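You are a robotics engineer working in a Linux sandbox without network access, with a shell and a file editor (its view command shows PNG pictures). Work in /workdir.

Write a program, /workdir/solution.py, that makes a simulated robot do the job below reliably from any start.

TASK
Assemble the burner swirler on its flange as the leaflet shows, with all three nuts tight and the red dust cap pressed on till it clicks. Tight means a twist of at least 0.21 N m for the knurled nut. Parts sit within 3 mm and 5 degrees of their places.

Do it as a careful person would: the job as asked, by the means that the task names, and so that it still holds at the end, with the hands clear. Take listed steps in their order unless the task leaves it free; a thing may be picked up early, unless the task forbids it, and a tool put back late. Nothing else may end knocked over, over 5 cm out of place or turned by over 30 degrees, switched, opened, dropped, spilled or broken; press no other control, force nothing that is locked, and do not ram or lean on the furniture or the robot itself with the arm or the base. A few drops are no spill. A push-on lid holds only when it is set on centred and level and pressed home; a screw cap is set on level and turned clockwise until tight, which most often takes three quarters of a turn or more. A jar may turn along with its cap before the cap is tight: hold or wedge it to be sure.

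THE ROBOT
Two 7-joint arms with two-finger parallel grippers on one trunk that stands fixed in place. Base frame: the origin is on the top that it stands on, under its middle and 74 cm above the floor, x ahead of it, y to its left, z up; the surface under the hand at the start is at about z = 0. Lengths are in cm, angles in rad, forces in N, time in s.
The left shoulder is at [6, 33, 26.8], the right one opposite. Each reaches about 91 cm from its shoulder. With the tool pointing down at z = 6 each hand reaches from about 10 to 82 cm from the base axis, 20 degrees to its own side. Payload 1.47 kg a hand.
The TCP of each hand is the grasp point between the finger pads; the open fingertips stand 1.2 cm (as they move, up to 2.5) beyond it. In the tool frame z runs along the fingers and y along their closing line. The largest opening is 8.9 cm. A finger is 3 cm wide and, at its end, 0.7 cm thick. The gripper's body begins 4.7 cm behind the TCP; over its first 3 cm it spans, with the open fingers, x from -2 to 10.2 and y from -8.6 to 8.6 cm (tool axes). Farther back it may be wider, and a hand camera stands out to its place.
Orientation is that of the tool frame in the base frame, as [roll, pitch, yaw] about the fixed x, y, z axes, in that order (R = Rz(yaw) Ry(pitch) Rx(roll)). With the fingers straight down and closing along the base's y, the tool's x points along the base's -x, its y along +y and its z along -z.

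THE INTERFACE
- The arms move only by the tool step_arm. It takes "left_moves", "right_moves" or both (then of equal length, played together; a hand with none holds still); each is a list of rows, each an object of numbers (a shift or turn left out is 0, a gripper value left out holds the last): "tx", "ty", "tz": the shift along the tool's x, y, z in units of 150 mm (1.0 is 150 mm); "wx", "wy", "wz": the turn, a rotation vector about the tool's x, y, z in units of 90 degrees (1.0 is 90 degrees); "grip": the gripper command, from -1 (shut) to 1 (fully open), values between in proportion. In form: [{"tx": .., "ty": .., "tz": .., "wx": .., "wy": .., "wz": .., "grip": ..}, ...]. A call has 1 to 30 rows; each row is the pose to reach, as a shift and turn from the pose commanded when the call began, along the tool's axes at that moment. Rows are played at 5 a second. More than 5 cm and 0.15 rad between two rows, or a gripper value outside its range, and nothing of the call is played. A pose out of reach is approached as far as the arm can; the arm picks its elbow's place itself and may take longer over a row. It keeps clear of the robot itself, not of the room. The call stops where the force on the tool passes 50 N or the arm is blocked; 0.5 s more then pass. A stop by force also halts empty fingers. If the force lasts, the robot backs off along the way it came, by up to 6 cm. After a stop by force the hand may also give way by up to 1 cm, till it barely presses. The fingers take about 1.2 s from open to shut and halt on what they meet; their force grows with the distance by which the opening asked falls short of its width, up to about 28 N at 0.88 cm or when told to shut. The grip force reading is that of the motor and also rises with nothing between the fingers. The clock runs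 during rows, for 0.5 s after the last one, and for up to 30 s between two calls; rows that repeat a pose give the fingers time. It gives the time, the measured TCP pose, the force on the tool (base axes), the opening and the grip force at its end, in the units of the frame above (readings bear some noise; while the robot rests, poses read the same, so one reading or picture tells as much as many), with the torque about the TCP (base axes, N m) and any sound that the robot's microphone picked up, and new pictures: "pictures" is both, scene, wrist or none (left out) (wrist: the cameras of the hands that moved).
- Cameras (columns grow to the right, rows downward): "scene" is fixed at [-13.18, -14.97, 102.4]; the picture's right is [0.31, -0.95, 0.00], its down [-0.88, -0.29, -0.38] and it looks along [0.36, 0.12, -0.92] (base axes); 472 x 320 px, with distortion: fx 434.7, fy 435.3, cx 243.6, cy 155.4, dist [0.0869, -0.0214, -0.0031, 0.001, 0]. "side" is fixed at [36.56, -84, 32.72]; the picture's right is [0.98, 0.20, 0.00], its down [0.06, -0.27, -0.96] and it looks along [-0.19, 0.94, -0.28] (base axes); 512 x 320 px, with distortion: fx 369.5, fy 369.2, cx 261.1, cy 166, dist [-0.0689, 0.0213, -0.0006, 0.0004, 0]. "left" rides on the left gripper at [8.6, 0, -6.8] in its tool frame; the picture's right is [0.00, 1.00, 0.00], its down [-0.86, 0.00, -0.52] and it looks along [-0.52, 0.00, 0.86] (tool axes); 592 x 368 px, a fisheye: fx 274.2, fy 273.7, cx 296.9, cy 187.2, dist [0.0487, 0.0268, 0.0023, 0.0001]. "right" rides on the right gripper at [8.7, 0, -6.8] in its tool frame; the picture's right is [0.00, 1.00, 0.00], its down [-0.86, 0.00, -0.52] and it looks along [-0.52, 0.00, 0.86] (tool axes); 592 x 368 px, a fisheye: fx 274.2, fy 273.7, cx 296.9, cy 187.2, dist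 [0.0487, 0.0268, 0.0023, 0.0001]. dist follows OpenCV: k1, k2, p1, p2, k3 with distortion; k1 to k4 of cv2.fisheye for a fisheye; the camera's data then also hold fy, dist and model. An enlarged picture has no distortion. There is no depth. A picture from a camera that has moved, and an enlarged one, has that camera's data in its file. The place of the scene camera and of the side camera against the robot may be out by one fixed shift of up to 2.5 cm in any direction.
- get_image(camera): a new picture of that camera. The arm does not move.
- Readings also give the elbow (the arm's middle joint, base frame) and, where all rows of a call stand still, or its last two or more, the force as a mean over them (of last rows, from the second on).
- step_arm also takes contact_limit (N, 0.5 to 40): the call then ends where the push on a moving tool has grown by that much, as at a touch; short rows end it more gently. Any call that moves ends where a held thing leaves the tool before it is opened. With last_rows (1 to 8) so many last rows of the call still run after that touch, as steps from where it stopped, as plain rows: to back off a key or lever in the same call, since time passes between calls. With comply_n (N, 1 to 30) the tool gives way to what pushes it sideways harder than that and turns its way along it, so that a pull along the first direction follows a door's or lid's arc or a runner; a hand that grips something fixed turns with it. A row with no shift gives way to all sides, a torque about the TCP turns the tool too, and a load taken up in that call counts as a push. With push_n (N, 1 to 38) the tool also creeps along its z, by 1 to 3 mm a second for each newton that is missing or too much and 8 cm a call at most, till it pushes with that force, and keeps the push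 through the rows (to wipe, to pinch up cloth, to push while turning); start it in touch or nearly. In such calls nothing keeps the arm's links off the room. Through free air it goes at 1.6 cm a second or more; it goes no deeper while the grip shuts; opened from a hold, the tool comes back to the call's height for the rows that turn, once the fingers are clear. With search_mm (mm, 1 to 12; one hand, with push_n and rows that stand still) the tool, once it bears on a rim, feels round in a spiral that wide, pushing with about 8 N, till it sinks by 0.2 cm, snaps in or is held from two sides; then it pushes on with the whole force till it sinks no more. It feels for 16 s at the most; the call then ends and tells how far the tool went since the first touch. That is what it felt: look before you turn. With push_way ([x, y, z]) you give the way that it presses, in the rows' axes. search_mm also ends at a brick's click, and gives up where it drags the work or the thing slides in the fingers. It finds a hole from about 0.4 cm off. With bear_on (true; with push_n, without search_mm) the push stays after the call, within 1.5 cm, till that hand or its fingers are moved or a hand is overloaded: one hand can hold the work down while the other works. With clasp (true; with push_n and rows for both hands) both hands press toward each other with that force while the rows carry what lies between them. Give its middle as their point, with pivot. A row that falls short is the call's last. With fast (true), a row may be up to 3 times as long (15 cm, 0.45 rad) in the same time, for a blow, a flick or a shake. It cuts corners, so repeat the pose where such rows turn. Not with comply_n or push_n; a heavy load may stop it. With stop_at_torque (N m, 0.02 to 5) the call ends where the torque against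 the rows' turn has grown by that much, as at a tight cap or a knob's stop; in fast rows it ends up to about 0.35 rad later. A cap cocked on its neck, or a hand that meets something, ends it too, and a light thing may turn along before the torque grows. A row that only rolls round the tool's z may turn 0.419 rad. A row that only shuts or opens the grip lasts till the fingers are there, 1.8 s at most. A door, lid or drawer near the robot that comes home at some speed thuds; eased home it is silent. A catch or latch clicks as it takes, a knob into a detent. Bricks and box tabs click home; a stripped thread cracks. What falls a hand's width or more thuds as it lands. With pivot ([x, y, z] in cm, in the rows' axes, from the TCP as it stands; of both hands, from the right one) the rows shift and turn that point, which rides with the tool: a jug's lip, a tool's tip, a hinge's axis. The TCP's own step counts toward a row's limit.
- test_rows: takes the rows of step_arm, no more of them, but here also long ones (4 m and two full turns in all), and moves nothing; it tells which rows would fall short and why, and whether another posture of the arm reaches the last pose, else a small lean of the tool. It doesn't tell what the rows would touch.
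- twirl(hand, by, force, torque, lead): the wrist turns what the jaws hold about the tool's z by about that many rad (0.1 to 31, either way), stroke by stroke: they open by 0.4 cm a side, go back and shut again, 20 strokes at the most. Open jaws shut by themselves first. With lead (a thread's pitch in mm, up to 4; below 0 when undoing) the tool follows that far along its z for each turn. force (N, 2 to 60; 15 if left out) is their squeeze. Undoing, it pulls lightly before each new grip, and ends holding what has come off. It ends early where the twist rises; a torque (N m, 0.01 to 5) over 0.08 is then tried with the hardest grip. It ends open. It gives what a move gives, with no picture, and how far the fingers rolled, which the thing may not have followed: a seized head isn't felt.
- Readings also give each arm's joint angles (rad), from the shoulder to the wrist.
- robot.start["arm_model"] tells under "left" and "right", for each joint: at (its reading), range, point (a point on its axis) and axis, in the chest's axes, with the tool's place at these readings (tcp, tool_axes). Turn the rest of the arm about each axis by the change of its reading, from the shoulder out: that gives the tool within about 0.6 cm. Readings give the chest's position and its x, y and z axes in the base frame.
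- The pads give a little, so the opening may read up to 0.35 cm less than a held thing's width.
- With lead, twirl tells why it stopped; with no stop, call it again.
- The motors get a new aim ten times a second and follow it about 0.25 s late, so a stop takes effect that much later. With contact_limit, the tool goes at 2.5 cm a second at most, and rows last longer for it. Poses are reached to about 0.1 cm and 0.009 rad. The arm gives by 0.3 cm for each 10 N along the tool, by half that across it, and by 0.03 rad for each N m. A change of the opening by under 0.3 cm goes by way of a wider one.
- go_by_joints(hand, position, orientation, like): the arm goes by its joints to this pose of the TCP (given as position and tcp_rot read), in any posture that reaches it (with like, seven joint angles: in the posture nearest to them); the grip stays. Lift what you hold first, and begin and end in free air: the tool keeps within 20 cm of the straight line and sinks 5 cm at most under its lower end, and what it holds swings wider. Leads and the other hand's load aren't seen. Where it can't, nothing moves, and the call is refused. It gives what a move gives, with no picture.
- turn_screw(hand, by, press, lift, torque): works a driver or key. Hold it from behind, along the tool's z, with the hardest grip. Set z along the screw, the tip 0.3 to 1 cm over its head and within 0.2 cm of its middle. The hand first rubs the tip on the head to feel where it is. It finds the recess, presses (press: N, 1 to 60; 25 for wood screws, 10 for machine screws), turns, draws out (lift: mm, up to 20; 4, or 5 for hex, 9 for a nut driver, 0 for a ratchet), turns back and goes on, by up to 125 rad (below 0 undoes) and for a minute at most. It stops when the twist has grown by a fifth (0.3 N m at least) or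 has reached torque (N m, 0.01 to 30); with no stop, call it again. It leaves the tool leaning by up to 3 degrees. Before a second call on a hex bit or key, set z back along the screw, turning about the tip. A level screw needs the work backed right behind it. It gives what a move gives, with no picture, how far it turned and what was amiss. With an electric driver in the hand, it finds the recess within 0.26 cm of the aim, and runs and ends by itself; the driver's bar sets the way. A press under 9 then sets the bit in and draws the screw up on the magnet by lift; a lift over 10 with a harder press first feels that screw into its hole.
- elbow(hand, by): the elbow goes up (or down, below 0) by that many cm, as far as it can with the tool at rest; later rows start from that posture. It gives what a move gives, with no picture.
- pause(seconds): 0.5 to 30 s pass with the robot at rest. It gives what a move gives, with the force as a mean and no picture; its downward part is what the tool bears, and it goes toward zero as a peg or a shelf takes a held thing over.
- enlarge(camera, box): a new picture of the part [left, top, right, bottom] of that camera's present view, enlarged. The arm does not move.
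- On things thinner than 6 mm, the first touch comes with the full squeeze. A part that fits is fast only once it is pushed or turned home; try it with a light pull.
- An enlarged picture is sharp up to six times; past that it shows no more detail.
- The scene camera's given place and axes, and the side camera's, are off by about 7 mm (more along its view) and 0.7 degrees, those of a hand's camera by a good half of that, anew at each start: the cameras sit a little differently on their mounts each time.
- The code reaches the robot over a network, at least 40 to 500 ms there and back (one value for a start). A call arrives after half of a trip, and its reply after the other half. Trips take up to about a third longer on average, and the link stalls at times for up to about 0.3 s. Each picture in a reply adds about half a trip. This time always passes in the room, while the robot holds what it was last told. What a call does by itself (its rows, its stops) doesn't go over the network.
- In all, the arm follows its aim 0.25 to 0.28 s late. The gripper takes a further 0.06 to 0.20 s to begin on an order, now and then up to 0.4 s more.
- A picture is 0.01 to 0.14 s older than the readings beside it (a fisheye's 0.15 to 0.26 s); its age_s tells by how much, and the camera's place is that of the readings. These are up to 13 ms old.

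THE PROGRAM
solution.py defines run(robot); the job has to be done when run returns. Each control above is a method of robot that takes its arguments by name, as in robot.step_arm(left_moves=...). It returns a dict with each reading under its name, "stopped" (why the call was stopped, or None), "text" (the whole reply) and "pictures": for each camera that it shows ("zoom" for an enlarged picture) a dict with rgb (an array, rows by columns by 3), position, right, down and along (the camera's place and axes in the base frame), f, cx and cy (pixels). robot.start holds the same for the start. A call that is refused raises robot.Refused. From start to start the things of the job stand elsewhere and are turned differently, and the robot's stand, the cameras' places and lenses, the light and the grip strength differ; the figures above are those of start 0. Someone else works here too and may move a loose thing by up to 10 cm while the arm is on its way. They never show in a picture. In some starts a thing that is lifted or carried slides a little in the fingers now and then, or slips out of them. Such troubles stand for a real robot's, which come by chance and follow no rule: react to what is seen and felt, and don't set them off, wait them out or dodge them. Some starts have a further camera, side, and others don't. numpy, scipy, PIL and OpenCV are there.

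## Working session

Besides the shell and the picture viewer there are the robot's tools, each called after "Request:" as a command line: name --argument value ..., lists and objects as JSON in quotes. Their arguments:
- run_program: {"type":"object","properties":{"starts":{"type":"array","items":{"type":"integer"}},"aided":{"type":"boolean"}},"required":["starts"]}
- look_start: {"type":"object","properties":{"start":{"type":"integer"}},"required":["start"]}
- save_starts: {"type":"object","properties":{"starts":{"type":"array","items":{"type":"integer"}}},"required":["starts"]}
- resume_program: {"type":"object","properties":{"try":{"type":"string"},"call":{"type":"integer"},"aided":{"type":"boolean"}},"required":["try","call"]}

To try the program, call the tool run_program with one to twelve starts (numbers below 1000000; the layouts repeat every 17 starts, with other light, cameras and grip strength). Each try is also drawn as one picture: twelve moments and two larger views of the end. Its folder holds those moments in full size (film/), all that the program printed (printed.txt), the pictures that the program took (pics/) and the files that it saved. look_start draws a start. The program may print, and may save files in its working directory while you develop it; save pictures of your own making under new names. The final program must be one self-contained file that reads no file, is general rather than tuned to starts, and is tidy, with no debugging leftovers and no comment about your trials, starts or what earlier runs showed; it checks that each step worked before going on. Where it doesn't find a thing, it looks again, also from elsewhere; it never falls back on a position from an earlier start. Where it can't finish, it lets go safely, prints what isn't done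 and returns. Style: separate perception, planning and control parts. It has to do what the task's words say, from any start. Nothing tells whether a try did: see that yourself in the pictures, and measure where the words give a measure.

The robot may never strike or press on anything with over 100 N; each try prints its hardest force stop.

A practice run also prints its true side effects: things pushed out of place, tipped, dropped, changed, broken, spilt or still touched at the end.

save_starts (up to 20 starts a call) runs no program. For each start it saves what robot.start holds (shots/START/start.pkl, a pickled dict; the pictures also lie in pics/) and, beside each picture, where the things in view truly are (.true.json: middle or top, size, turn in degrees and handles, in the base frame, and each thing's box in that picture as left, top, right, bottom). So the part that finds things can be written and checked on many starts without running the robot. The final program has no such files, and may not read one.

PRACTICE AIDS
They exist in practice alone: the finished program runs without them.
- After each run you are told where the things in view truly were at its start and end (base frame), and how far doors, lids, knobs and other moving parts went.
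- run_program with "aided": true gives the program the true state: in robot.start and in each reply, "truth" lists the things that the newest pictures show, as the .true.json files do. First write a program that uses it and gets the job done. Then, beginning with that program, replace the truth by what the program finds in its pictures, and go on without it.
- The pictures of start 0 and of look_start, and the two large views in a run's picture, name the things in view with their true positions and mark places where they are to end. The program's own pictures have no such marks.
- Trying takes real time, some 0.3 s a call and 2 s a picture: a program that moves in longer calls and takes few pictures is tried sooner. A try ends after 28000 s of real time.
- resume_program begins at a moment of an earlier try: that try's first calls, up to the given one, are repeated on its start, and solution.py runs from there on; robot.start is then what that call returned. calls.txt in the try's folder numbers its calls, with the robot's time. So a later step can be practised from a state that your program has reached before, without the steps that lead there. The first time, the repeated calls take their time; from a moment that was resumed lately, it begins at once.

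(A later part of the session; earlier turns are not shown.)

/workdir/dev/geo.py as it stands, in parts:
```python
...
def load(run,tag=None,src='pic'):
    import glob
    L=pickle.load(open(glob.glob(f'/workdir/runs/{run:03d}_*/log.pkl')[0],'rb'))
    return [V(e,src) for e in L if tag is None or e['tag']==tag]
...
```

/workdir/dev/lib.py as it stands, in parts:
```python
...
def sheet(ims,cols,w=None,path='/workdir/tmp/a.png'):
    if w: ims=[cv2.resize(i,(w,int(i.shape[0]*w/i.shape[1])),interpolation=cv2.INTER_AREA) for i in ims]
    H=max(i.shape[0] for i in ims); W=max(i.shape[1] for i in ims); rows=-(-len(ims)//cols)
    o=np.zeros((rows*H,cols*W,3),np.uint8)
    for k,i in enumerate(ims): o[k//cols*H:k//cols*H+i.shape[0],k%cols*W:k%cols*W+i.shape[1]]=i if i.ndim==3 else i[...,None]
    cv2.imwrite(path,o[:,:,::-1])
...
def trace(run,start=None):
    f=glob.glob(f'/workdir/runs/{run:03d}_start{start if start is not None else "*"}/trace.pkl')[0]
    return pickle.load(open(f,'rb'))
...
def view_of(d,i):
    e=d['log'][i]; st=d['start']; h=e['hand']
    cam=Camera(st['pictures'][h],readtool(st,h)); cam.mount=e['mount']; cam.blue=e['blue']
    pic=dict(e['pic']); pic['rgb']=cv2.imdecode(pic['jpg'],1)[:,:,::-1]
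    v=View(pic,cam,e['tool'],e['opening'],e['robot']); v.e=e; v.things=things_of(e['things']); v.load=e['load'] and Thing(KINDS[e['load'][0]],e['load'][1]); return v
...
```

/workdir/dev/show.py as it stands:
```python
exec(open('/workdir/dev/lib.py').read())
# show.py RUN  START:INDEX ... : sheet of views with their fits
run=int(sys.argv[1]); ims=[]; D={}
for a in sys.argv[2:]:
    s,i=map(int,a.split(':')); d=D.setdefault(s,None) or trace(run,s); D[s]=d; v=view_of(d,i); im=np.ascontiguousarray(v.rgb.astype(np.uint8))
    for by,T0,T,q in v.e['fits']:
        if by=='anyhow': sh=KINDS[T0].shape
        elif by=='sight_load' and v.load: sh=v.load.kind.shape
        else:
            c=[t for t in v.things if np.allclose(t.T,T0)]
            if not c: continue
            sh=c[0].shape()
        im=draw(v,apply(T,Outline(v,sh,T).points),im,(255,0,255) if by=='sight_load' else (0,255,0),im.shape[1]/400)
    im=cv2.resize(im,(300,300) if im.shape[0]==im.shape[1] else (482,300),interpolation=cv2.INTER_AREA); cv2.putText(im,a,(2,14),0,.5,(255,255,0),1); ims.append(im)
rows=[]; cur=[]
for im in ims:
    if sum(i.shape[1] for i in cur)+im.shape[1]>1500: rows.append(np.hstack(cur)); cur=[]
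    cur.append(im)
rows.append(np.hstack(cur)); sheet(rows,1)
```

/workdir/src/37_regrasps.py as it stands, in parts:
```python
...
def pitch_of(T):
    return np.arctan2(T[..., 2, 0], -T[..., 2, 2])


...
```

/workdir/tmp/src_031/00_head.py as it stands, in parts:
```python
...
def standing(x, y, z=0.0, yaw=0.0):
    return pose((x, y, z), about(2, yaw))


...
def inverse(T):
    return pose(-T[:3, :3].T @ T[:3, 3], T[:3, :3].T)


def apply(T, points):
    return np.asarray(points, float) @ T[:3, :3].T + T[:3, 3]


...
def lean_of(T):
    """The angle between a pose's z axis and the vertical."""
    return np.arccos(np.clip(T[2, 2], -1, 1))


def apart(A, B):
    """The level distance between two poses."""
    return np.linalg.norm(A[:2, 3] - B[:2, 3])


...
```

```bash
cd /workdir; ls runs/032_start60 runs/032_start60/film | head -30; ls runs/032_start60/pics | tail -3; for s in 63 68 69; do echo == $s; grep -B2 -A1 "FAILED" runs/032_start$s/trace.txt | grep -v "found no way\|^--" | cut -c1-150; done
```

```text
runs/032_start60:
calls.txt
film
film.png
pics
printed.txt
solution.py
trace.pkl
trace.txt

runs/032_start60/film:
00_0s.png
01_39s.png
02_91s.png
03_166s.png
04_242s.png
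05_340s.png
06_470s.png
07_661s.png
08_865s.png
09_1066s.png
10_1247s.png
11_1392s.png
927_zoom.png
936_zoom.json
936_zoom.png
== 63
 705.6 HEARD thud go_by_joints call 404
 705.6 STOPPED go_by_joints stopped (left hand): the held thing left the tool; the commanded pose is now the measured one
 705.6 FAILED-RAISED the hub cone is gone from the fingers or its place ['__init__', 'check_load', 'swing', 'follow_route']
 706.6   SEARCH hub cone [25.11 10.52 13.37] call 405
 836.1   shut 3.39 27.9
 837.2   see #108 take/fetch q=0.91 d=[-0.03 -0.03  0.  ] yaw 0.000 lean 0.000
 839.7 FAILED-RAISED the hub cone is gone from the fingers or its place ['__init__', 'check_load', 'play', 'move']
 840.5 STOPPED step_arm stopped in row 2 (right hand): the held thing left the tool; the commanded pose is now the measured one
== 68
 360.7   see #42 check_seated/put q=0.68 d=[-0.02 -0.05  0.85] yaw -0.003 lean 0.070
 389.9   EXAMINED vane #[43, 44, 45, 46] near [21.28 10.87  3.  ] q=0.93 at [21.46 10.95  2.98] lean 6
 389.9 FAILED-RAISED the vane does not sit in its place ['__init__', 'check_seated', 'put', 'fit_one']
 389.9 == vane: left at [21.26 10.91  0.99] lean 6 pitch -0 heading -77 cost 1.8 call 181
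 412.9   see #47 sight/come_down q=0.95 d=[-0.02  0.1   0.  ] yaw -0.005 lean 0.100
 416.8 FAILED-RAISED the vane is not where it was ['__init__', 'come_down', 'take', 'fetch']
 418.8   SEARCH vane [21.43 11.05  2.98] call 187
 500.8   centred [ 0.3  -0.02  3.02] calls 3
 502.2   come_down by -3.04 limit 5 -> stop [21.98 11.12  8.54] F [ 1.2 -3.8  0. ]
 505.9 FAILED-RAISED the vane is gone from the fingers or its place ['__init__', 'take', 'fetch', 'fit_one']
 505.9   SEARCH vane [21.47 10.99  3.02] call 225
 584.1   centred [0.33 0.02 3.14] calls 0
 586.3   come_down by -3.16 limit 5 -> stop [22.05 11.13  8.56] F [ 0.2 -2.1  0.6]
 590.0 FAILED-RAISED the vane is gone from the fingers or its place ['__init__', 'take', 'fetch', 'fit_one']
 590.0   SEARCH vane [21.44 11.07  2.99] call 260
2265.2 == copper ring: left at [ 1.8 23.9  0. ] lean 0 pitch -28 heading -113 cost 6.9 call 1093
2265.2 == regrasp copper ring: left at [ 1.8 23.9  0. ] lean 0 pitch -27 heading -113 w 5.6 cost 7.5 call 1093
2317.5 FAILED-RAISED the left arm refuses that posture ['follow_route', 'travel', 'come_down', 'take']
2320.2 == copper ring: left at [ 1.8 23.9  0. ] lean 0 pitch -28 heading -113 cost 7.1 call 1102
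2320.2 == regrasp copper ring: left at [ 1.8 23.9  0. ] lean 0 pitch -27 heading -113 w 5.6 cost 7.8 call 1102
2362.6   see #185 sight/come_down q=0.90 d=[-0.09 -0.2   0.  ] yaw 0.000 lean 0.000
== 69
1130.4   see #123 take/fetch q=0.95 d=[-0.05 -0.02  0.  ] yaw 0.000 lean 0.000
1135.3 STOPPED go_by_joints stopped (right hand): the held thing left the tool; the commanded pose is now the measured one
1135.3 FAILED-RAISED the left arm was stopped (right hand): the held thing left the tool; the commanded pose is now the measured one ['swing', 'follow
1137.0 FAILED-RAISED the nut is gone from the fingers or its place ['__init__', 'check_load', 'play', 'move']
1138.7   SEARCH nut [17.18 22.27 13.27] call 698
```

View /workdir/runs/032_start69/film.png

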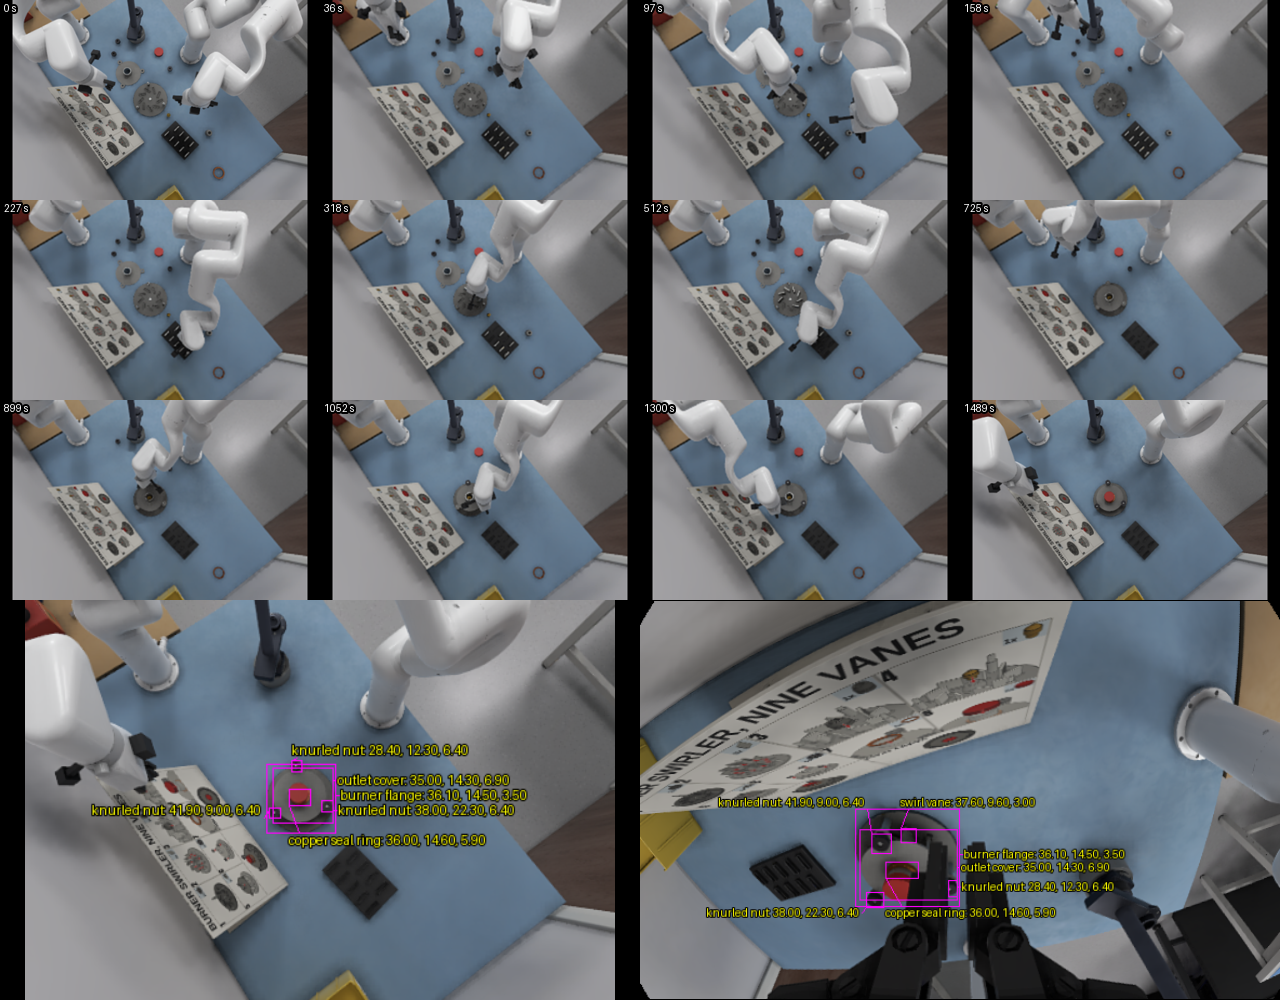

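```bash
cd /workdir; cat > dev/ends.py <<'E'
# ends.py RUN : for each start, the view before the cap is pressed and the last view (from pics/), and what it printed
import sys,glob,cv2,numpy as np,re
tiles=[]
for d in sorted(glob.glob('/workdir/runs/%03d_*'%int(sys.argv[1])),key=lambda d:int(d.split('start')[1])):
    P=sorted(glob.glob(d+'/pics/*.png'),key=lambda p:int(p.split('/')[-1].split('_')[0]))
    ims=[cv2.resize(cv2.imread(p),(250,250),interpolation=cv2.INTER_AREA) for p in P[-2:]]
    im=np.hstack(ims); im=np.clip(im*1.25,0,255).astype(np.uint8); cv2.putText(im,d.split('start')[1],(3,18),0,.65,(0,255,255),2); tiles.append(im)
while len(tiles)%3: tiles.append(0*tiles[0])
cv2.imwrite('/workdir/tmp/ends.png',np.vstack([np.hstack(tiles[i:i+3]) for i in range(0,len(tiles),3)]))
E
python3 dev/ends.py 32; grep -c "HEARD.*snap" runs/032_*/trace.txt | tr '\n' ' '; sed -n '/ 35[0-9]\.[0-9] /,/ 7[0-9][0-9]\.[0-9] == vane/p' runs/032_start68/trace.txt | cut -c1-150 | head -60; python3 dev/show.py 32 68:41 68:42 68:43 68:44 68:45 68:46 68:47
```

```text
runs/032_start60/trace.txt:1 runs/032_start61/trace.txt:1 runs/032_start62/trace.txt:1 runs/032_start63/trace.txt:1 runs/032_start64/trace.txt:1 runs/032_start65/trace.txt:1 runs/032_start66/trace.txt:1 runs/032_start67/trace.txt:1 runs/032_start68/trace.txt:1 runs/032_start69/trace.txt:1 runs/032_start70/trace.txt:1 runs/032_start71/trace.txt:1  351.6   centred [-0.06  0.1   1.26] calls 3
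 354.2   push_home by -1.36 limit 5 -> stop [21.34 10.81  5.36] F [-1.7 -1.5  0.2]
 355.8   home over -0.01 off [-0.02  0.05] F [-2.4 -1.   0.8] w 0.49
 360.7   see #42 check_seated/put q=0.68 d=[-0.02 -0.05  0.85] yaw -0.003 lean 0.070
 389.9   EXAMINED vane #[43, 44, 45, 46] near [21.28 10.87  3.  ] q=0.93 at [21.46 10.95  2.98] lean 6
 389.9 FAILED-RAISED the vane does not sit in its place ['__init__', 'check_seated', 'put', 'fit_one']
 389.9 == vane: left at [21.26 10.91  0.99] lean 6 pitch -0 heading -77 cost 1.8 call 181
 412.9   see #47 sight/come_down q=0.95 d=[-0.02  0.1   0.  ] yaw -0.005 lean 0.100
 416.8 FAILED-RAISED the vane is not where it was ['__init__', 'come_down', 'take', 'fetch']
 418.8   SEARCH vane [21.43 11.05  2.98] call 187
 468.5   EXAMINED vane #[52, 53, 54, 55] near [21.28 10.87  3.  ] q=0.91 at [21.45 10.98  3.02] lean 6
 468.5   FOUND vane [21.45 10.98  3.02]
 468.5 == vane: left at [21.25 10.94  1.03] lean 6 pitch -0 heading -77 cost 1.8 call 212
 490.8   see #56 sight/come_down q=0.97 d=[-0.01 -0.    0.  ] yaw 0.001 lean 0.103
 495.9   see #57 sight/come_down q=1.00 d=[0.03 0.01 0.  ] yaw 0.002 lean 0.103
 500.8   centred [ 0.3  -0.02  3.02] calls 3
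 502.2   come_down by -3.04 limit 5 -> stop [21.98 11.12  8.54] F [ 1.2 -3.8  0. ]
 505.9 FAILED-RAISED the vane is gone from the fingers or its place ['__init__', 'take', 'fetch', 'fit_one']
 505.9   SEARCH vane [21.47 10.99  3.02] call 225
 555.4   EXAMINED vane #[62, 63, 64, 65] near [21.28 10.87  3.  ] q=0.93 at [21.41 11.01  2.99] lean 7
 555.4   FOUND vane [21.41 11.01  2.99]
 555.4 == vane: left at [21.19 10.96  1.  ] lean 7 pitch -0 heading -77 cost 3.5 call 250
 579.1   see #66 sight/come_down q=0.98 d=[-0.01  0.04  0.  ] yaw -0.003 lean 0.115
 584.1   see #67 sight/come_down q=1.00 d=[0.04 0.02 0.  ] yaw 0.002 lean 0.115
 584.1   centred [0.33 0.02 3.14] calls 0
 586.3   come_down by -3.16 limit 5 -> stop [22.05 11.13  8.56] F [ 0.2 -2.1  0.6]
 590.0 FAILED-RAISED the vane is gone from the fingers or its place ['__init__', 'take', 'fetch', 'fit_one']
 590.0   SEARCH vane [21.44 11.07  2.99] call 260
 639.7   EXAMINED vane #[72, 73, 74, 75] near [21.28 10.87  3.  ] q=0.93 at [21.45 11.    2.97] lean 7
 639.7   FOUND vane [21.45 11.    2.97]
 639.7 == vane: left at [21.21 10.94  0.98] lean 7 pitch 12 heading 102 cost 1.5 call 285
 667.9   see #76 sight/come_down q=1.00 d=[ 0.01 -0.03  0.  ] yaw 0.013 lean 0.122
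 673.0   see #77 sight/come_down q=0.98 d=[ 0.02 -0.01  0.  ] yaw 0.003 lean 0.122
 673.0   centred [0.28 0.11 2.95] calls 0
 676.8   come_down by -2.96 limit 5 -> ok [21.87 10.58  5.38] F [ 0.2 -0.5  0.1]
 678.6   shut 0.5 26.4
 680.1   see #78 take/fetch q=0.83 d=[-0.02 -0.03  0.  ] yaw -0.014 lean 0.122
 687.3   see #79 sight_load/sight q=0.85 d=[ 0.02  0.04 -0.05] yaw -0.002 lean 0.016
 687.3   see #79 sight/line_up q=0.88 d=[-0.05  0.06  0.  ] yaw 0.001 lean 0.000
 694.8   see #80 sight_load/sight q=0.98 d=[0.01 0.03 0.1 ] yaw 0.013 lean 0.005
 694.8   see #80 sight/line_up q=0.86 d=[ 0.02 -0.02  0.  ] yaw 0.000 lean 0.000
 698.8   centred [-0.05  0.    1.36] calls 2
 701.0   push_home by -1.46 limit 5 -> stop [21.36 10.29  5.9 ] F [2.5 0.3 1.4]
 710.3 STOPPED step_arm stopped in row 3 (left hand): it sank and bears again, or is held from two sides; the commanded pose is now the measured one
 710.3   felt (2, 9) [21.58 10.33  5.37] [-0.8 -0.2  1.3] stopped in row 3 (left hand): it sank and bears again, or is held from two sides; the comman
 711.8   home over 0.01 off [ 0.18 -0.03] F [-0.9  0.2  1.3] w 0.49
 716.9   see #81 check_seated/put q=1.00 d=[-0.02  0.02  0.08] yaw 0.006 lean 0.005
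 716.9 == vane: right at [22.54 28.48  1.2 ] lean 0 pitch 0 heading -0 cost 3.6 call 314
```

View /workdir/tmp/ends.png

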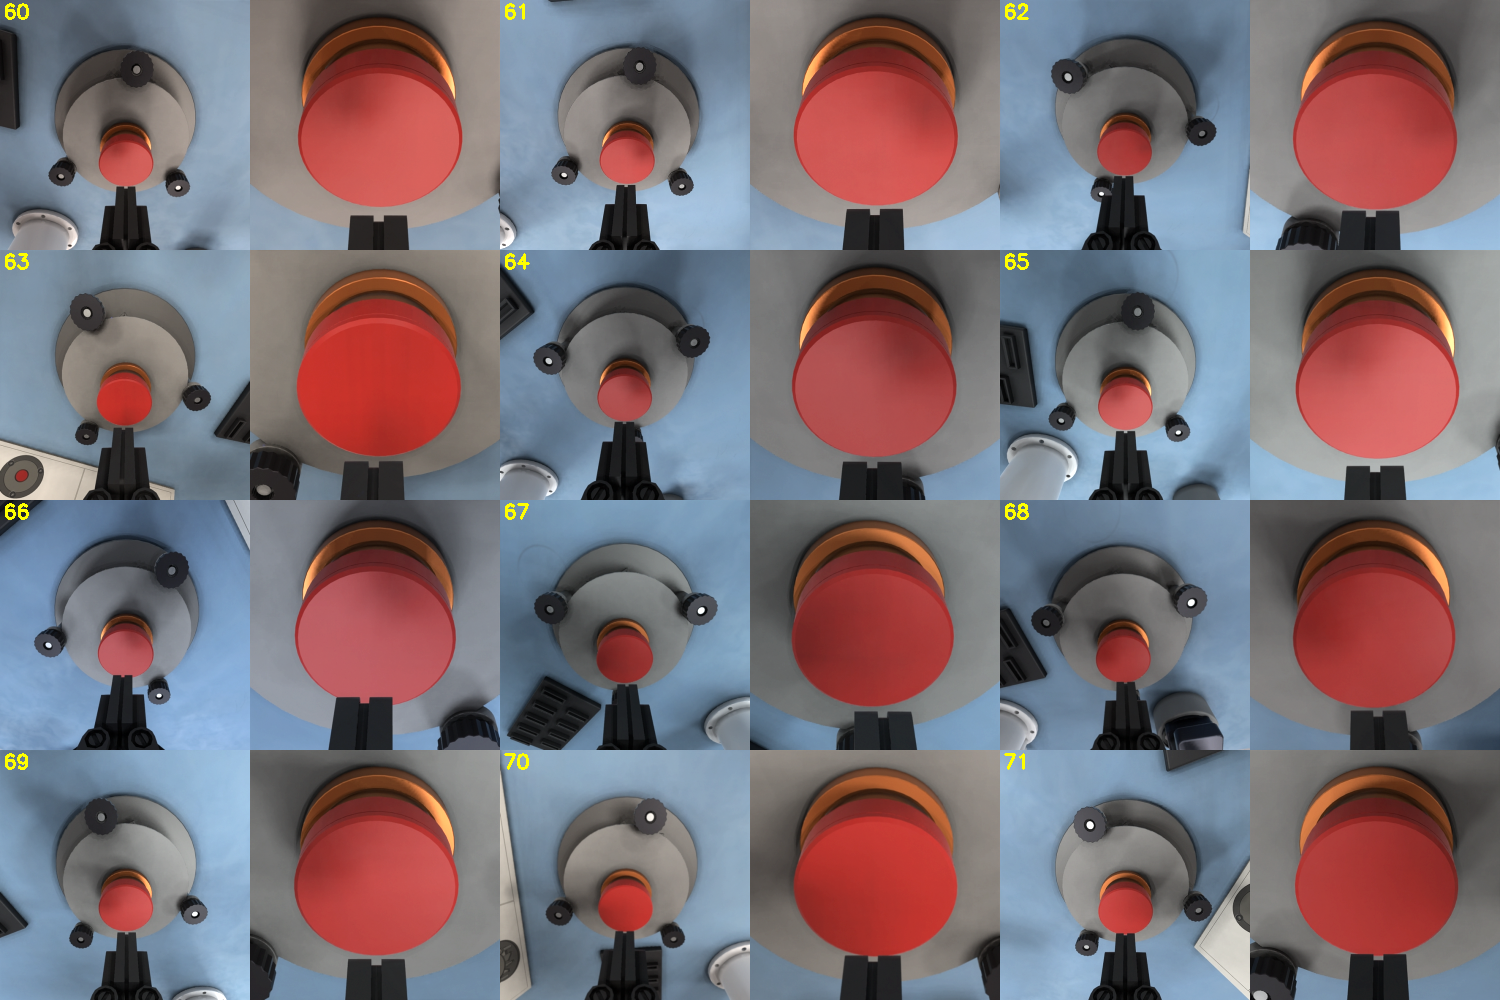

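View /workdir/tmp/a.png

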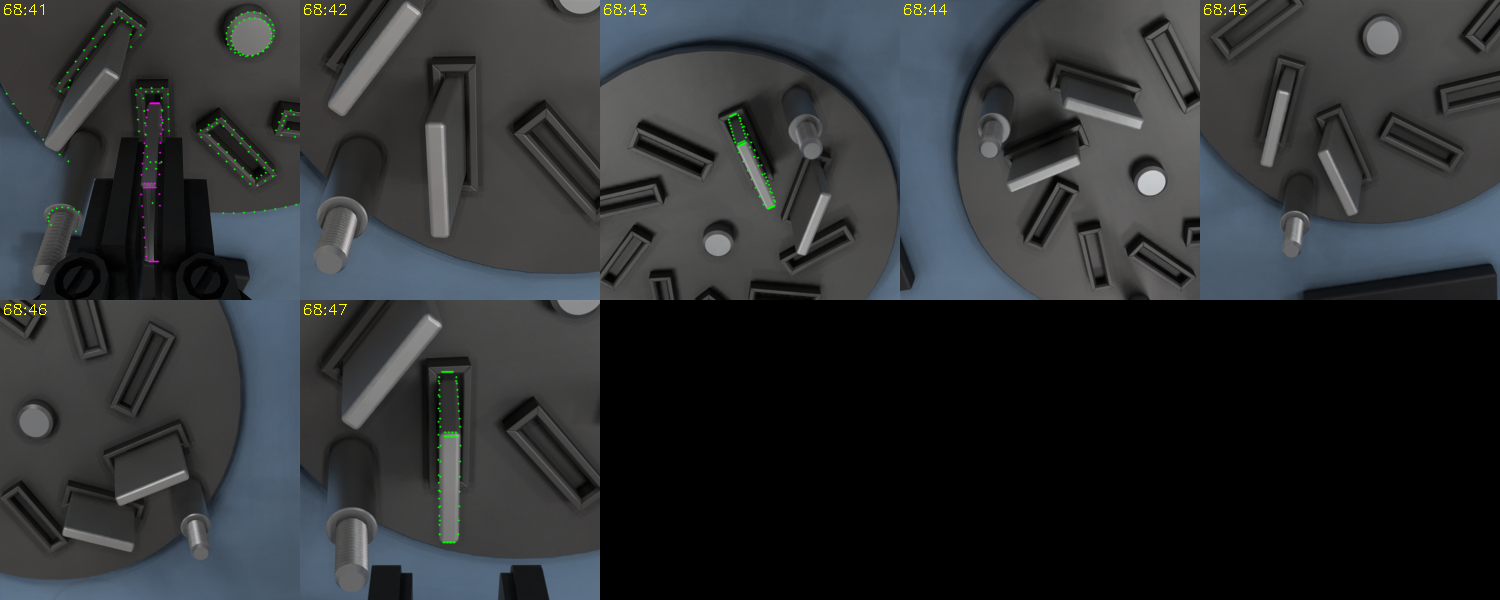

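```bash
cd /workdir; cat > tmp/t5.py <<'E'
exec(open('/workdir/dev/lib.py').read())
import collections
L=collections.defaultdict(list); TT=collections.defaultdict(list)
for f in sorted(glob.glob('/workdir/runs/03[012]_*/trace.pkl')):
    d=pickle.load(open(f,'rb')); s=f.split('/')[3]; s=s[2]+':'+s.split('start')[1]; last={}
    for i,e in enumerate(d['log']):
        for by,T0,T,q in e['fits']:
            if by=='check_seated':
                z=round(T0[2,3],1); k={1.0:'vane/cone',3.0:'nozzle',5.0:'cover',4.9:'cover',6.0:'nut',5.4:'ring',7.8:'cap'}.get(z,z)
                if k=='vane/cone':
                    F=[t for t in e['things'] if t[0]=='flange'][0]; k='cone' if apart(F[1],T0)<1 else 'vane'
                dd=(T-T0)[:3,3]
                L[k].append((round(np.degrees(lean_of(T)),1),round(np.hypot(*dd[:2]),2),round(dd[2],2),s+'#%d'%i))
        F=[t for t in e['truth'] or [] if 'flange' in t['name']]
        for t in e['truth'] or []:
            if F and np.hypot(*(np.array(t['centre'])-F[0]['centre'])[:2])<8.4 and t['centre'][2]<{'swirl vane':3.6}.get(t['name'],7.3) and not e['load'] and t.get('tilt',0)>=2 and e['by'][0]!='take':
                TT[t['name']].append((t['tilt'],s))
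for k,v in L.items():
    a=np.array([x[:3] for x in v]); print(k,len(v),'lean p50/p95',np.percentile(a[:,0],[50,95]),'xy p95 %.2f'%np.percentile(a[:,1],95),'z',np.percentile(a[:,2],[2,50,98]),[(x[0].item(),x[3]) for x in sorted(v)[-5:]])
for k,v in TT.items(): print(k,collections.Counter(v))
E
python3 tmp/t5.py; cat src/27_loose.py | sed -n 1,146p
```

```text
vane 319 lean p50/p95 [1.3 2.8] xy p95 0.09 z [-0.14  0.03  0.24] [(3.3, '2:61#72'), (3.5, '2:69#60'), (4.0, '2:68#42'), (13.2, '0:50#44'), (14.4, '1:51#66')]
cone 34 lean p50/p95 [0.25 0.7 ] xy p95 0.14 z [-0.03  0.05  0.11] [(0.6, '0:41#86'), (0.6, '2:65#90'), (0.6, '1:59#91'), (0.9, '1:53#90'), (0.9, '2:70#90')]
nozzle 34 lean p50/p95 [0.55 1.9 ] xy p95 0.13 z [-0.36 -0.13  0.03] [(1.8, '0:47#102'), (1.9, '1:58#96'), (1.9, '2:67#96'), (1.9, '0:45#92'), (2.4, '0:44#93')]
cover 34 lean p50/p95 [0.4 0.7] xy p95 0.14 z [-0.01  0.03  0.12] [(0.6, '2:65#102'), (0.7, '1:48#102'), (0.7, '2:67#102'), (0.7, '2:60#102'), (1.2, '1:53#102')]
6.4 33 lean p50/p95 [1.  1.9] xy p95 0.21 z [-0.15 -0.04  0.12] [(1.6, '0:50#133'), (1.8, '0:42#132'), (1.9, '0:41#104'), (1.9, '0:35#113'), (1.9, '0:42#123')]
5.6 33 lean p50/p95 [2.5  3.24] xy p95 0.15 z [0.03 0.15 0.28] [(3.1, '0:36#133'), (3.1, '0:39#125'), (3.2, '0:47#135'), (3.3, '0:34#127'), (3.4, '0:47#126')]
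ring 33 lean p50/p95 [0.7  1.64] xy p95 0.15 z [-0.1   0.05  0.14] [(1.3, '1:58#165'), (1.5, '0:39#150'), (1.6, '2:60#135'), (1.7, '2:66#146'), (1.8, '1:43#135')]
cap 66 lean p50/p95 [0.8  3.58] xy p95 0.13 z [0.   0.1  0.21] [(3.5, '2:66#154'), (3.6, '1:40#151'), (3.8, '0:40#166'), (3.8, '0:41#144'), (4.2, '2:60#141')]
nut 136 lean p50/p95 [1.3  2.92] xy p95 0.19 z [-0.37  0.08  0.51] [(3.1, '2:66#140'), (3.1, '1:40#111'), (3.2, '2:64#138'), (3.3, '1:51#155'), (3.3, '2:68#184')]
swirl vane Counter({(9, '0:42'): 153, (9, '0:37'): 102, (9, '0:47'): 61, (9, '1:47'): 39, (7, '1:47'): 9, (15, '0:50'): 7, (16, '1:51'): 7, (6, '1:47'): 6, (8, '1:47'): 3})


# ======================================================================
# Perception of a part that has fallen: it may lie anywhere, any way round
# ======================================================================

def fill(mask, view, points, value):
    if view.shows(points).any():
        cv2.fillConvexPoly(mask, cv2.convexHull(view.pixels(points).astype(np.float32)).round().astype(np.int32), value)


def covered_by(view, shape, plates=True):
    """Where a picture shows a shape's solids; without plates, not the inside of their large, flat tops."""
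    mask = np.zeros(view.rgb.shape[:2], np.uint8)
    solids = [(M, circle(r, 0, 32).points, h) for M, r, h in shape.drums]
    solids += [(M, oblong(*2 * half[:2], 0, 0.2).points, half[2]) for M, half in shape.blocks]
    for M, rim, h in sorted(solids, key=lambda solid: solid[0][2, 3] + solid[2]):
        top = apply(M, rim + h * UP)
        fill(mask, view, np.vstack([top, apply(M, rim - h * UP)]), 1)
        if not plates and np.abs(rim[:, :2]).max(0).min() > 4 and h < 1:
            fill(mask, view, top - 0.2 * unit(top - top.mean(0)), 0)
    return cv2.dilate(mask, cv2.getStructuringElement(cv2.MORPH_ELLIPSE, (7, 7))) > 0


def new_edges(view, known, blur, rest=0.0):
    """The grain of a picture's clear edges, of which only the share rest is left where known things account for them."""
    grain = view.grain(blur)
    return grain * (grain ** 2).sum(2, keepdims=True) * np.where(covered_by(view, known, False), rest, 1).astype(np.float32)[..., None]


def likely_places(views, room, kind, known, near):
    """Points at which several wide views show something that the known shape does not account for, likeliest first."""
    cells = np.stack(np.meshgrid(*[np.arange(0, length, 0.7) for length in room.size], np.arange(0.4, 8.5, 0.8)), -1)
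    cells = apply(room.table, cells[(cells[..., 2] < 2.7) | (known.distance(apply(room.table, cells[:, :, :1])) < 2)])
    cells = cells[(known.distance(cells) > 0.1) & (room.distance(cells) > -0.6)]
    total, count = np.zeros(len(cells)), np.zeros(len(cells))
    for view in views:
        free = unscreened(view) & ~covered_by(view, view.fingers)
        strength = np.linalg.norm(new_edges(view, known, 0.8, 0.1), axis=2) * free
        blur = 0.45 * kind.size() * view.lens.focal[0] / view.eye()[2, 3]
        shown = view.shows(cells)
        shown[shown] = ~room.fixtures.hides(cells[shown], view.eye()[:3, 3])
        strength, seen = sample(cv2.GaussianBlur(np.dstack([strength, free]).astype(np.float32), (0, 0), blur), view.pixels(cells[shown])).T
        total[shown] += seen ** 2 * np.log(strength + 0.003)
        count[shown] += seen ** 2
    score = np.exp((total + 0.7 * np.log(0.005)) / (count + 0.7))
    score /= 1 + (np.linalg.norm((cells - near)[:, :2], axis=1) / 20) ** 2
    while score.max() > 0.004:
        best = cells[score.argmax()]
        yield best
        score[np.linalg.norm((cells - best)[:, :2], axis=1) < kind.size() + 1] = 0


def attitudes(kind):
    """Rotations that cover the ways in which a part can come to rest."""
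    step = min(0.26 if kind.period else 0.2, 0.7 / kind.size())
    steepest = 0.3 if kind is COVER else PI / 2 if kind.reversible else PI
    for lean in np.linspace(0, steepest, int(steepest / step) + 1):
        for azimuth in np.linspace(0, 2 * PI, max(1, int(2 * PI * np.sin(lean) / step)), endpoint=False):
            for spin in np.arange(0, kind.period or step, step):
                yield about(2, azimuth) @ about(1, lean) @ about(2, spin - azimuth)


def rough_poses(views, kind, middle, reach, known):
    """Poses, best first, of a part whose middle is within a few cm of middle, from close views."""
    cell = np.clip(0.08 * kind.size(), 0.12, 0.3)
    half = int(1.25 * kind.size() / cell) + 1
    cells = middle + np.stack(np.meshgrid(*[span(reach, 1.1 * cell)] * 3), -1).reshape(-1, 3)
    cells = cells[(cells[:, 2] > 0) & (known.distance(cells) > 0.1)]
    maps = []
    for view in views:
        scale = cell * view.lens.focal[0] / np.linalg.norm(view.eye()[:3, 3] - middle)
        grain = cv2.GaussianBlur(new_edges(view, known, max(0.7, 0.12 * scale), 0.3), (0, 0), 0.7 * scale)
        grain = cv2.resize(grain, None, fx=1 / scale, fy=1 / scale, interpolation=cv2.INTER_AREA)
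        grain /= np.linalg.norm(grain, axis=2, keepdims=True) + 0.1
        index = np.clip((view.pixels(cells) / scale).astype(int), 0, np.array(grain.shape[1::-1]) - 1)
        maps.append((view, scale, np.pad(grain, ((half, half), (half, half), (0, 0))), index[:, 1], index[:, 0]))
    ranked = []
    for R in attitudes(kind):
        T, scores = pose(middle - R @ (kind.height / 2 * UP), R), 0
        for view, scale, grain, rows, columns in maps:
            pixels, normals = Outline(view, kind.shape, T).project(inverse(view.eye()) @ T)
            spots = np.clip(((pixels - view.pixels(middle)) / scale).round().astype(int) + half, 0, 2 * half)
            template = np.zeros((2 * half + 1, 2 * half + 1, 2), np.float32)
            np.add.at(template, (spots[:, 1], spots[:, 0]), doubled(normals))
            length = np.linalg.norm(template, axis=2, keepdims=True)
            template /= np.maximum(length, 1) * (np.minimum(length, 1).sum() + 10)
            scores = scores + cv2.matchTemplate(grain, template, cv2.TM_CCORR)[rows, columns]
        scores[cells[:, 2] - middle[2] + apply(T, kind.shape.points)[:, 2].min() < -0.5] = 0
        ranked.append((scores.max(), moved(T, cells[scores.argmax()] - middle)))
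    return [T for _, T in sorted(ranked, key=lambda entry: -entry[0])]


def settle_pose(views, kind, T, known):
    """A part's pose near T that fits close views; and which points of its outlines then lie on an edge."""
    for reaches in ((16, 12, 9), (9, 7, 5, 4)):
        pivot = pose(apply(T, kind.height / 2 * UP))

        def placed(x):
            return pivot @ twist(x) @ inverse(pivot) @ T

        x, hits = align([Outline(view, kind.shape, T, known) for view in views],
                        lambda x, outline: inverse(outline.view.eye()) @ placed(x), [0.4] * 3 + [0.2] * 3, reaches)
        T = placed(x)
    return T, np.concatenate(hits)


def locate_anyhow(views, kind, middle, reach, known, seats=()):
    """The pose of a part whose middle is within a few cm of middle, and the share of its edges that close views show.

    seats: poses to be tried besides, in which it may enclose something known."""
    known, body = known.near(middle), kind.shape.corners()

    def depth(T):
        points = apply(T, body)
        return -min(known.distance(points).min(), points[:, 2].min())

    starts = [T for T in rough_poses(views, kind, middle, reach, known)[:80] if depth(T) < 0.75][:16]
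    fits = [(T, hits) for T, hits in (settle_pose(views, kind, start, known) for start in starts)
            if depth(T) < 0.5 and known.distance(apply(T, kind.height / 2 * UP)) > 0.1]
    fits += [settle_pose(views, kind, seat, known) for seat in seats]
    T, hits = max((fit for fit in fits if len(fit[1]) > 15 * len(views)), key=lambda fit: (fit[1] - 0.5).sum(),
                  default=(pose(middle), np.zeros(1)))
    if kind.reversible and T[2, 2] < 0:
        T = T @ pose(kind.height * UP, about(0, PI))
    return T, hits.mean()


def filled_pockets(views, T):
    """The pose of the holder near T, either way round, and those of its pockets in which the views show a vane."""
    T = max((locate(view, RACK.shape, T, 2.0, 0.12) for view in views), key=lambda fit: fit[1])[0]
    stocks = []
    for turned in (T, T @ standing(0, 0, 0, PI)):
        full = Thing(RACK, turned, [(VANE, pocket) for pocket in POCKETS]).solid()
        fits = [(pocket, *settle_pose(views, VANE, turned @ pocket, full)) for pocket in POCKETS]
        stocks.append((turned, [pocket for pocket, found, hits in fits if hits.mean() > 0.7 and apart(found, turned @ pocket) < 0.6]))
    return max(stocks, key=lambda stock: len(stock[1]))


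def come_to_rest(kind, T):
    """A pose that is all but square to the table, or all but on it, made quite so."""
    up = unit(np.where(np.abs(T[2, :3]) < 0.15 / kind.size(), 0, T[2, :3]))
    pivot = pose(apply(T, kind.height / 2 * UP))
    T = pivot @ twist([0, 0, 0, *np.cross(T[:3, :3] @ up, UP)]) @ inverse(pivot) @ T
    lowest = apply(T, kind.shape.points)[:, 2].min()
    return raised(T, -lowest) if lowest < 0.25 else T
```

```bash
cd /workdir; cat > dev/tilts.py <<'E'
exec(open('/workdir/dev/lib.py').read())
for f in sorted(glob.glob('/workdir/runs/%s_*/trace.pkl'%sys.argv[1])):
    d=pickle.load(open(f,'rb')); s=f.split('/')[3]; H={}
    for i,e in enumerate(d['log']):
        F=[t for t in e['truth'] or [] if 'flange' in t['name']]
        for t in e['truth'] or []:
            if F and 'swirl' in t['name'] and t['centre'][2]<3.6:
                v=(np.array(t['centre'])-F[0]['centre'])[:2]
                if np.hypot(*v)<6.4:
                    k=int(round((np.degrees(np.arctan2(v[1],v[0]))-F[0]['yaw'])%360/20))%18
                    h=H.setdefault(k,[]); tl=t.get('tilt',0)
                    if not h or h[-1][1]!=tl: h.append([i,tl,i,e['by'][:2],e['load'] and e['load'][0],t['centre']])
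                    else: h[-1][2]=i
    for k,h in H.items():
        if max(x[1] for x in h)>=2: print(s,'slot',k*20,'n',len(d['log']),[(x[0],x[2],x[1],x[3][0],x[4],x[5]) for x in h])
E
python3 dev/tilts.py '0[23][0-9]' | cut -c1-420
```

```text
022_start15 slot 260 n 56 [(51, 55, 16, 'check_seated', None, [29.9, 15.5, 3.3])]
024_start2 slot 260 n 111 [(32, 62, 0, 'check_seated', None, [32.1, 24.8, 3.0]), (63, 77, 2, 'check_seated', None, [32.0, 24.8, 3.0]), (78, 110, 11, 'come_down', None, [32.0, 22.9, 3.0])]
024_start2 slot 60 n 111 [(38, 62, 0, 'check_seated', None, [28.3, 15.3, 3.0]), (63, 77, 2, 'check_seated', None, [28.2, 15.3, 3.0]), (78, 110, 11, 'come_down', None, [27.6, 13.7, 3.0])]
025_start16 slot 260 n 137 [(44, 47, 15, 'check_seated', None, [21.9, 14.3, 3.3]), (50, 136, 0, 'check_seated', None, [21.8, 14.4, 3.0])]
025_start16 slot 140 n 137 [(56, 61, 0, 'check_seated', None, [30.4, 11.6, 3.0]), (62, 136, 9, 'check_seated', None, [30.2, 11.8, 3.0])]
025_start2 slot 300 n 123 [(38, 67, 0, 'check_seated', None, [28.6, 24.3, 3.0]), (68, 73, 5, 'check_seated', None, [28.5, 24.2, 3.0]), (74, 122, 0, 'check_seated', None, [28.6, 24.3, 3.0])]
025_start8 slot 140 n 139 [(44, 55, 0, 'check_seated', None, [37.9, 18.7, 3.0]), (56, 138, 9, 'check_seated', None, [37.7, 18.5, 3.0])]
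025_start9 slot 20 n 139 [(38, 55, 0, 'check_seated', None, [32.4, 15.9, 3.0]), (56, 73, 7, 'check_seated', None, [32.5, 16.1, 3.0]), (74, 85, 8, 'check_seated', None, [32.5, 16.1, 3.0]), (86, 138, 9, 'check_seated', None, [32.6, 16.1, 3.0])]
026_start18 slot 0 n 130 [(111, 129, 90, 'circle_round', None, [33.5, 11.7, 3.3])]
026_start21 slot 20 n 130 [(50, 110, 0, 'check_seated', None, [26.7, 12.8, 3.0]), (111, 129, 9, 'circle_round', None, [27.0, 12.9, 3.0])]
026_start21 slot 340 n 130 [(111, 129, 90, 'circle_round', None, [23.5, 14.4, 2.0])]
026_start22 slot 180 n 124 [(38, 53, 0, 'check_seated', None, [31.1, 10.0, 3.0]), (54, 123, 9, 'circle_round', None, [30.9, 9.8, 3.0])]
026_start22 slot 0 n 124 [(105, 123, 90, 'circle_round', None, [31.3, 20.7, 2.0])]
026_start26 slot 160 n 107 [(88, 106, 90, 'circle_round', None, [31.6, 25.3, 2.0])]
026_start28 slot 220 n 118 [(44, 80, 0, 'check_seated', None, [34.5, 22.0, 3.0]), (81, 117, 9, 'circle_round', None, [34.7, 22.1, 3.0])]
026_start29 slot 100 n 113 [(32, 93, 0, 'check_seated', None, [21.7, 14.5, 3.0]), (94, 112, 9, 'circle_round', None, [21.7, 14.8, 3.0])]
026_start29 slot 120 n 113 [(94, 112, 79, 'circle_round', None, [22.2, 11.6, 2.9])]
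027_start0 slot 60 n 256 [(72, 95, 0, 'check_seated', None, [14.8, 9.3, 3.0]), (96, 255, 9, 'take', None, [14.8, 9.6, 3.0])]
027_start11 slot 340 n 822 [(59, 821, 180, 'check_seated', None, [29.5, 14.5, 3.0])]
027_start11 slot 260 n 822 [(84, 821, 180, 'check_seated', None, [31.1, 21.0, 3.0])]
027_start11 slot 300 n 822 [(119, 821, 180, 'check_seated', None, [29.1, 18.0, 3.0])]
027_start3 slot 140 n 407 [(109, 213, 0, 'check_seated', None, [33.2, 20.2, 3.0]), (214, 406, 9, 'views_round', None, [32.9, 20.2, 3.0])]
027_start6 slot 220 n 183 [(51, 182, 180, 'check_seated', None, [37.3, 22.2, 3.0])]
027_start6 slot 180 n 183 [(76, 79, 180, 'check_seated', None, [40.5, 20.7, 3.0]), (80, 97, 171, 'views_round', None, [40.7, 20.6, 3.0]), (98, 182, 180, 'views_round', None, [40.5, 20.7, 3.0])]
027_start6 slot 140 n 183 [(80, 115, 90, 'views_round', None, [38.6, 17.0, 1.9]), (115, 115, 0, 'check_seated', None, [42.0, 17.5, 3.0]), (116, 116, 90, 'sight', None, [38.6, 17.0, 1.9]), (116, 116, 0, 'sight', None, [42.0, 17.5, 3.0]), (117, 117, 90, 'sight', None, [38.6, 17.0, 1.9]), (117, 117, 0, 'sight', None, [42.0, 17.5, 3.0]), (118, 118, 90, 'take', None, [38.6, 17.0, 1.9]), (118, 118, 0, 'take', None, [42.0, 
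027_start7 slot 340 n 332 [(59, 331, 180, 'check_seated', None, [22.9, 12.3, 3.0])]
027_start7 slot 260 n 332 [(102, 331, 180, 'check_seated', None, [19.8, 18.3, 3.0])]
027_start7 slot 240 n 332 [(106, 116, 76, 'views_round', None, [22.5, 19.0, 3.0])]
030_start37 slot 60 n 158 [(32, 37, 0, 'check_seated', None, [35.3, 13.9, 3.0]), (38, 157, 9, 'check_seated', None, [35.2, 14.2, 3.0])]
030_start42 slot 220 n 173 [(32, 37, 0, 'check_seated', None, [33.2, 13.9, 3.0]), (38, 172, 9, 'check_seated', None, [33.4, 13.7, 3.0])]
030_start42 slot 140 n 173 [(44, 55, 0, 'check_seated', None, [37.9, 18.7, 3.0]), (56, 172, 9, 'check_seated', None, [37.7, 18.5, 3.0])]
030_start47 slot 20 n 150 [(32, 49, 0, 'check_seated', None, [33.3, 11.3, 3.0]), (50, 149, 9, 'check_seated', None, [33.6, 11.3, 3.0])]
030_start50 slot 260 n 179 [(44, 51, 15, 'check_seated', None, [21.9, 14.4, 3.3]), (54, 178, 0, 'check_seated', None, [21.8, 14.4, 3.0])]
031_start47 slot 340 n 150 [(48, 53, 0, 'check_seated', None, [30.6, 13.7, 3.0]), (54, 65, 6, 'check_seated', None, [30.8, 13.6, 3.0]), (66, 83, 7, 'check_seated', None, [30.8, 13.5, 3.0]), (84, 89, 8, 'check_seated', None, [30.8, 13.5, 3.0]), (90, 149, 9, 'check_seated', None, [30.9, 13.5, 3.0])]
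031_start51 slot 20 n 170 [(66, 73, 16, 'check_seated', None, [17.9, 11.2, 3.3]), (76, 169, 0, 'check_seated', None, [17.7, 11.3, 3.0])]
```

```bash
cd /workdir; cat > tmp/t6.py <<'E'
exec(open('/workdir/dev/lib.py').read())
# slides of parts in the fingers
S={}
for f in sorted(glob.glob('/workdir/runs/03[012]_*/trace.pkl')):
    d=pickle.load(open(f,'rb'))
    for e in d['log']:
        for by,T0,T,q in e['fits'][:1]:
            if by=='sight_load' and q>.5: S.setdefault(e['load'][0],[]).append((T-T0)[2,3])
for k,v in S.items(): v=np.sort(v); print(k,len(v),v[v<-.25].round(1))
# which neighbour was being fitted
for run,s,i in((30,37,38),(30,42,38),(30,42,56),(30,47,50),(31,47,54)):
    d=trace(run,s); e=d['log'][i]; F=[t for t in e['things'] if t[0]=='flange'][0][1]; T0=e['fits'][0][1]; p=(inverse(F)@T0)[:2,3]; Ft=[t for t in e['truth'] if 'flange' in t['name']][0]
    v=T0[:2,3]-Ft['centre'][:2]; rel=inverse(T0@standing(0,0,0,0))@e['tool']
    t=[t for t in e['truth'] if 'swirl' in t['name'] and t.get('tilt',0)>4]; 
    print(run,s,'fitted slot',round((np.degrees(np.arctan2(v[1],v[0]))-Ft['yaw'])%360),'tool in seat frame',rel[:3,3],'pitch %.0f'%np.degrees(pitch_of(e['tool'])),'open',e['opening'],[apply(inverse(T0),np.array(x['centre'])) for x in t])
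d=trace(30,42); v=view_of(d,37); w=view_of(d,38); u=view_of(d,34)
sheet([x.rgb.astype(np.uint8) for x in (view_of(d,35),v,w)],3,500)
E
python3 tmp/t6.py
```

```text
vane 644 [-1.6 -1.5 -1.5 -1.4 -1.4 -1.1 -0.8 -0.7 -0.6 -0.5 -0.5 -0.5 -0.5 -0.5 -0.4 -0.4 -0.4 -0.4 -0.4 -0.3 -0.3 -0.3 -0.3 -0.3 -0.3 -0.3 -0.3 -0.3 -0.3 -0.3]
hub cone 72 []
nozzle 68 []
nut 231 [-0.7]
copper ring 101 []
dust cap 66 [-0.6]
cover 65 [-0.3]
30 37 fitted slot 21 tool in seat frame [ 0.02 -0.09 14.67] pitch -0 open 1.28 [array([1.04, 3.6 , 2.  ])]
30 42 fitted slot 180 tool in seat frame [-0.08  0.   14.83] pitch -0 open 1.27 [array([0.97, 3.57, 2.  ])]
30 42 fitted slot 101 tool in seat frame [-0.12  0.03 14.81] pitch -1 open 1.29 [array([1.  , 3.58, 2.  ]), array([-3.41,  8.28,  2.  ])]
30 47 fitted slot 341 tool in seat frame [ 0.16  0.04 14.82] pitch 0 open 1.29 [array([1.12, 3.65, 2.  ])]
31 47 fitted slot 301 tool in seat frame [ 0.14  0.09 14.95] pitch 0 open 1.25 [array([1.12, 3.48, 2.  ])]
```

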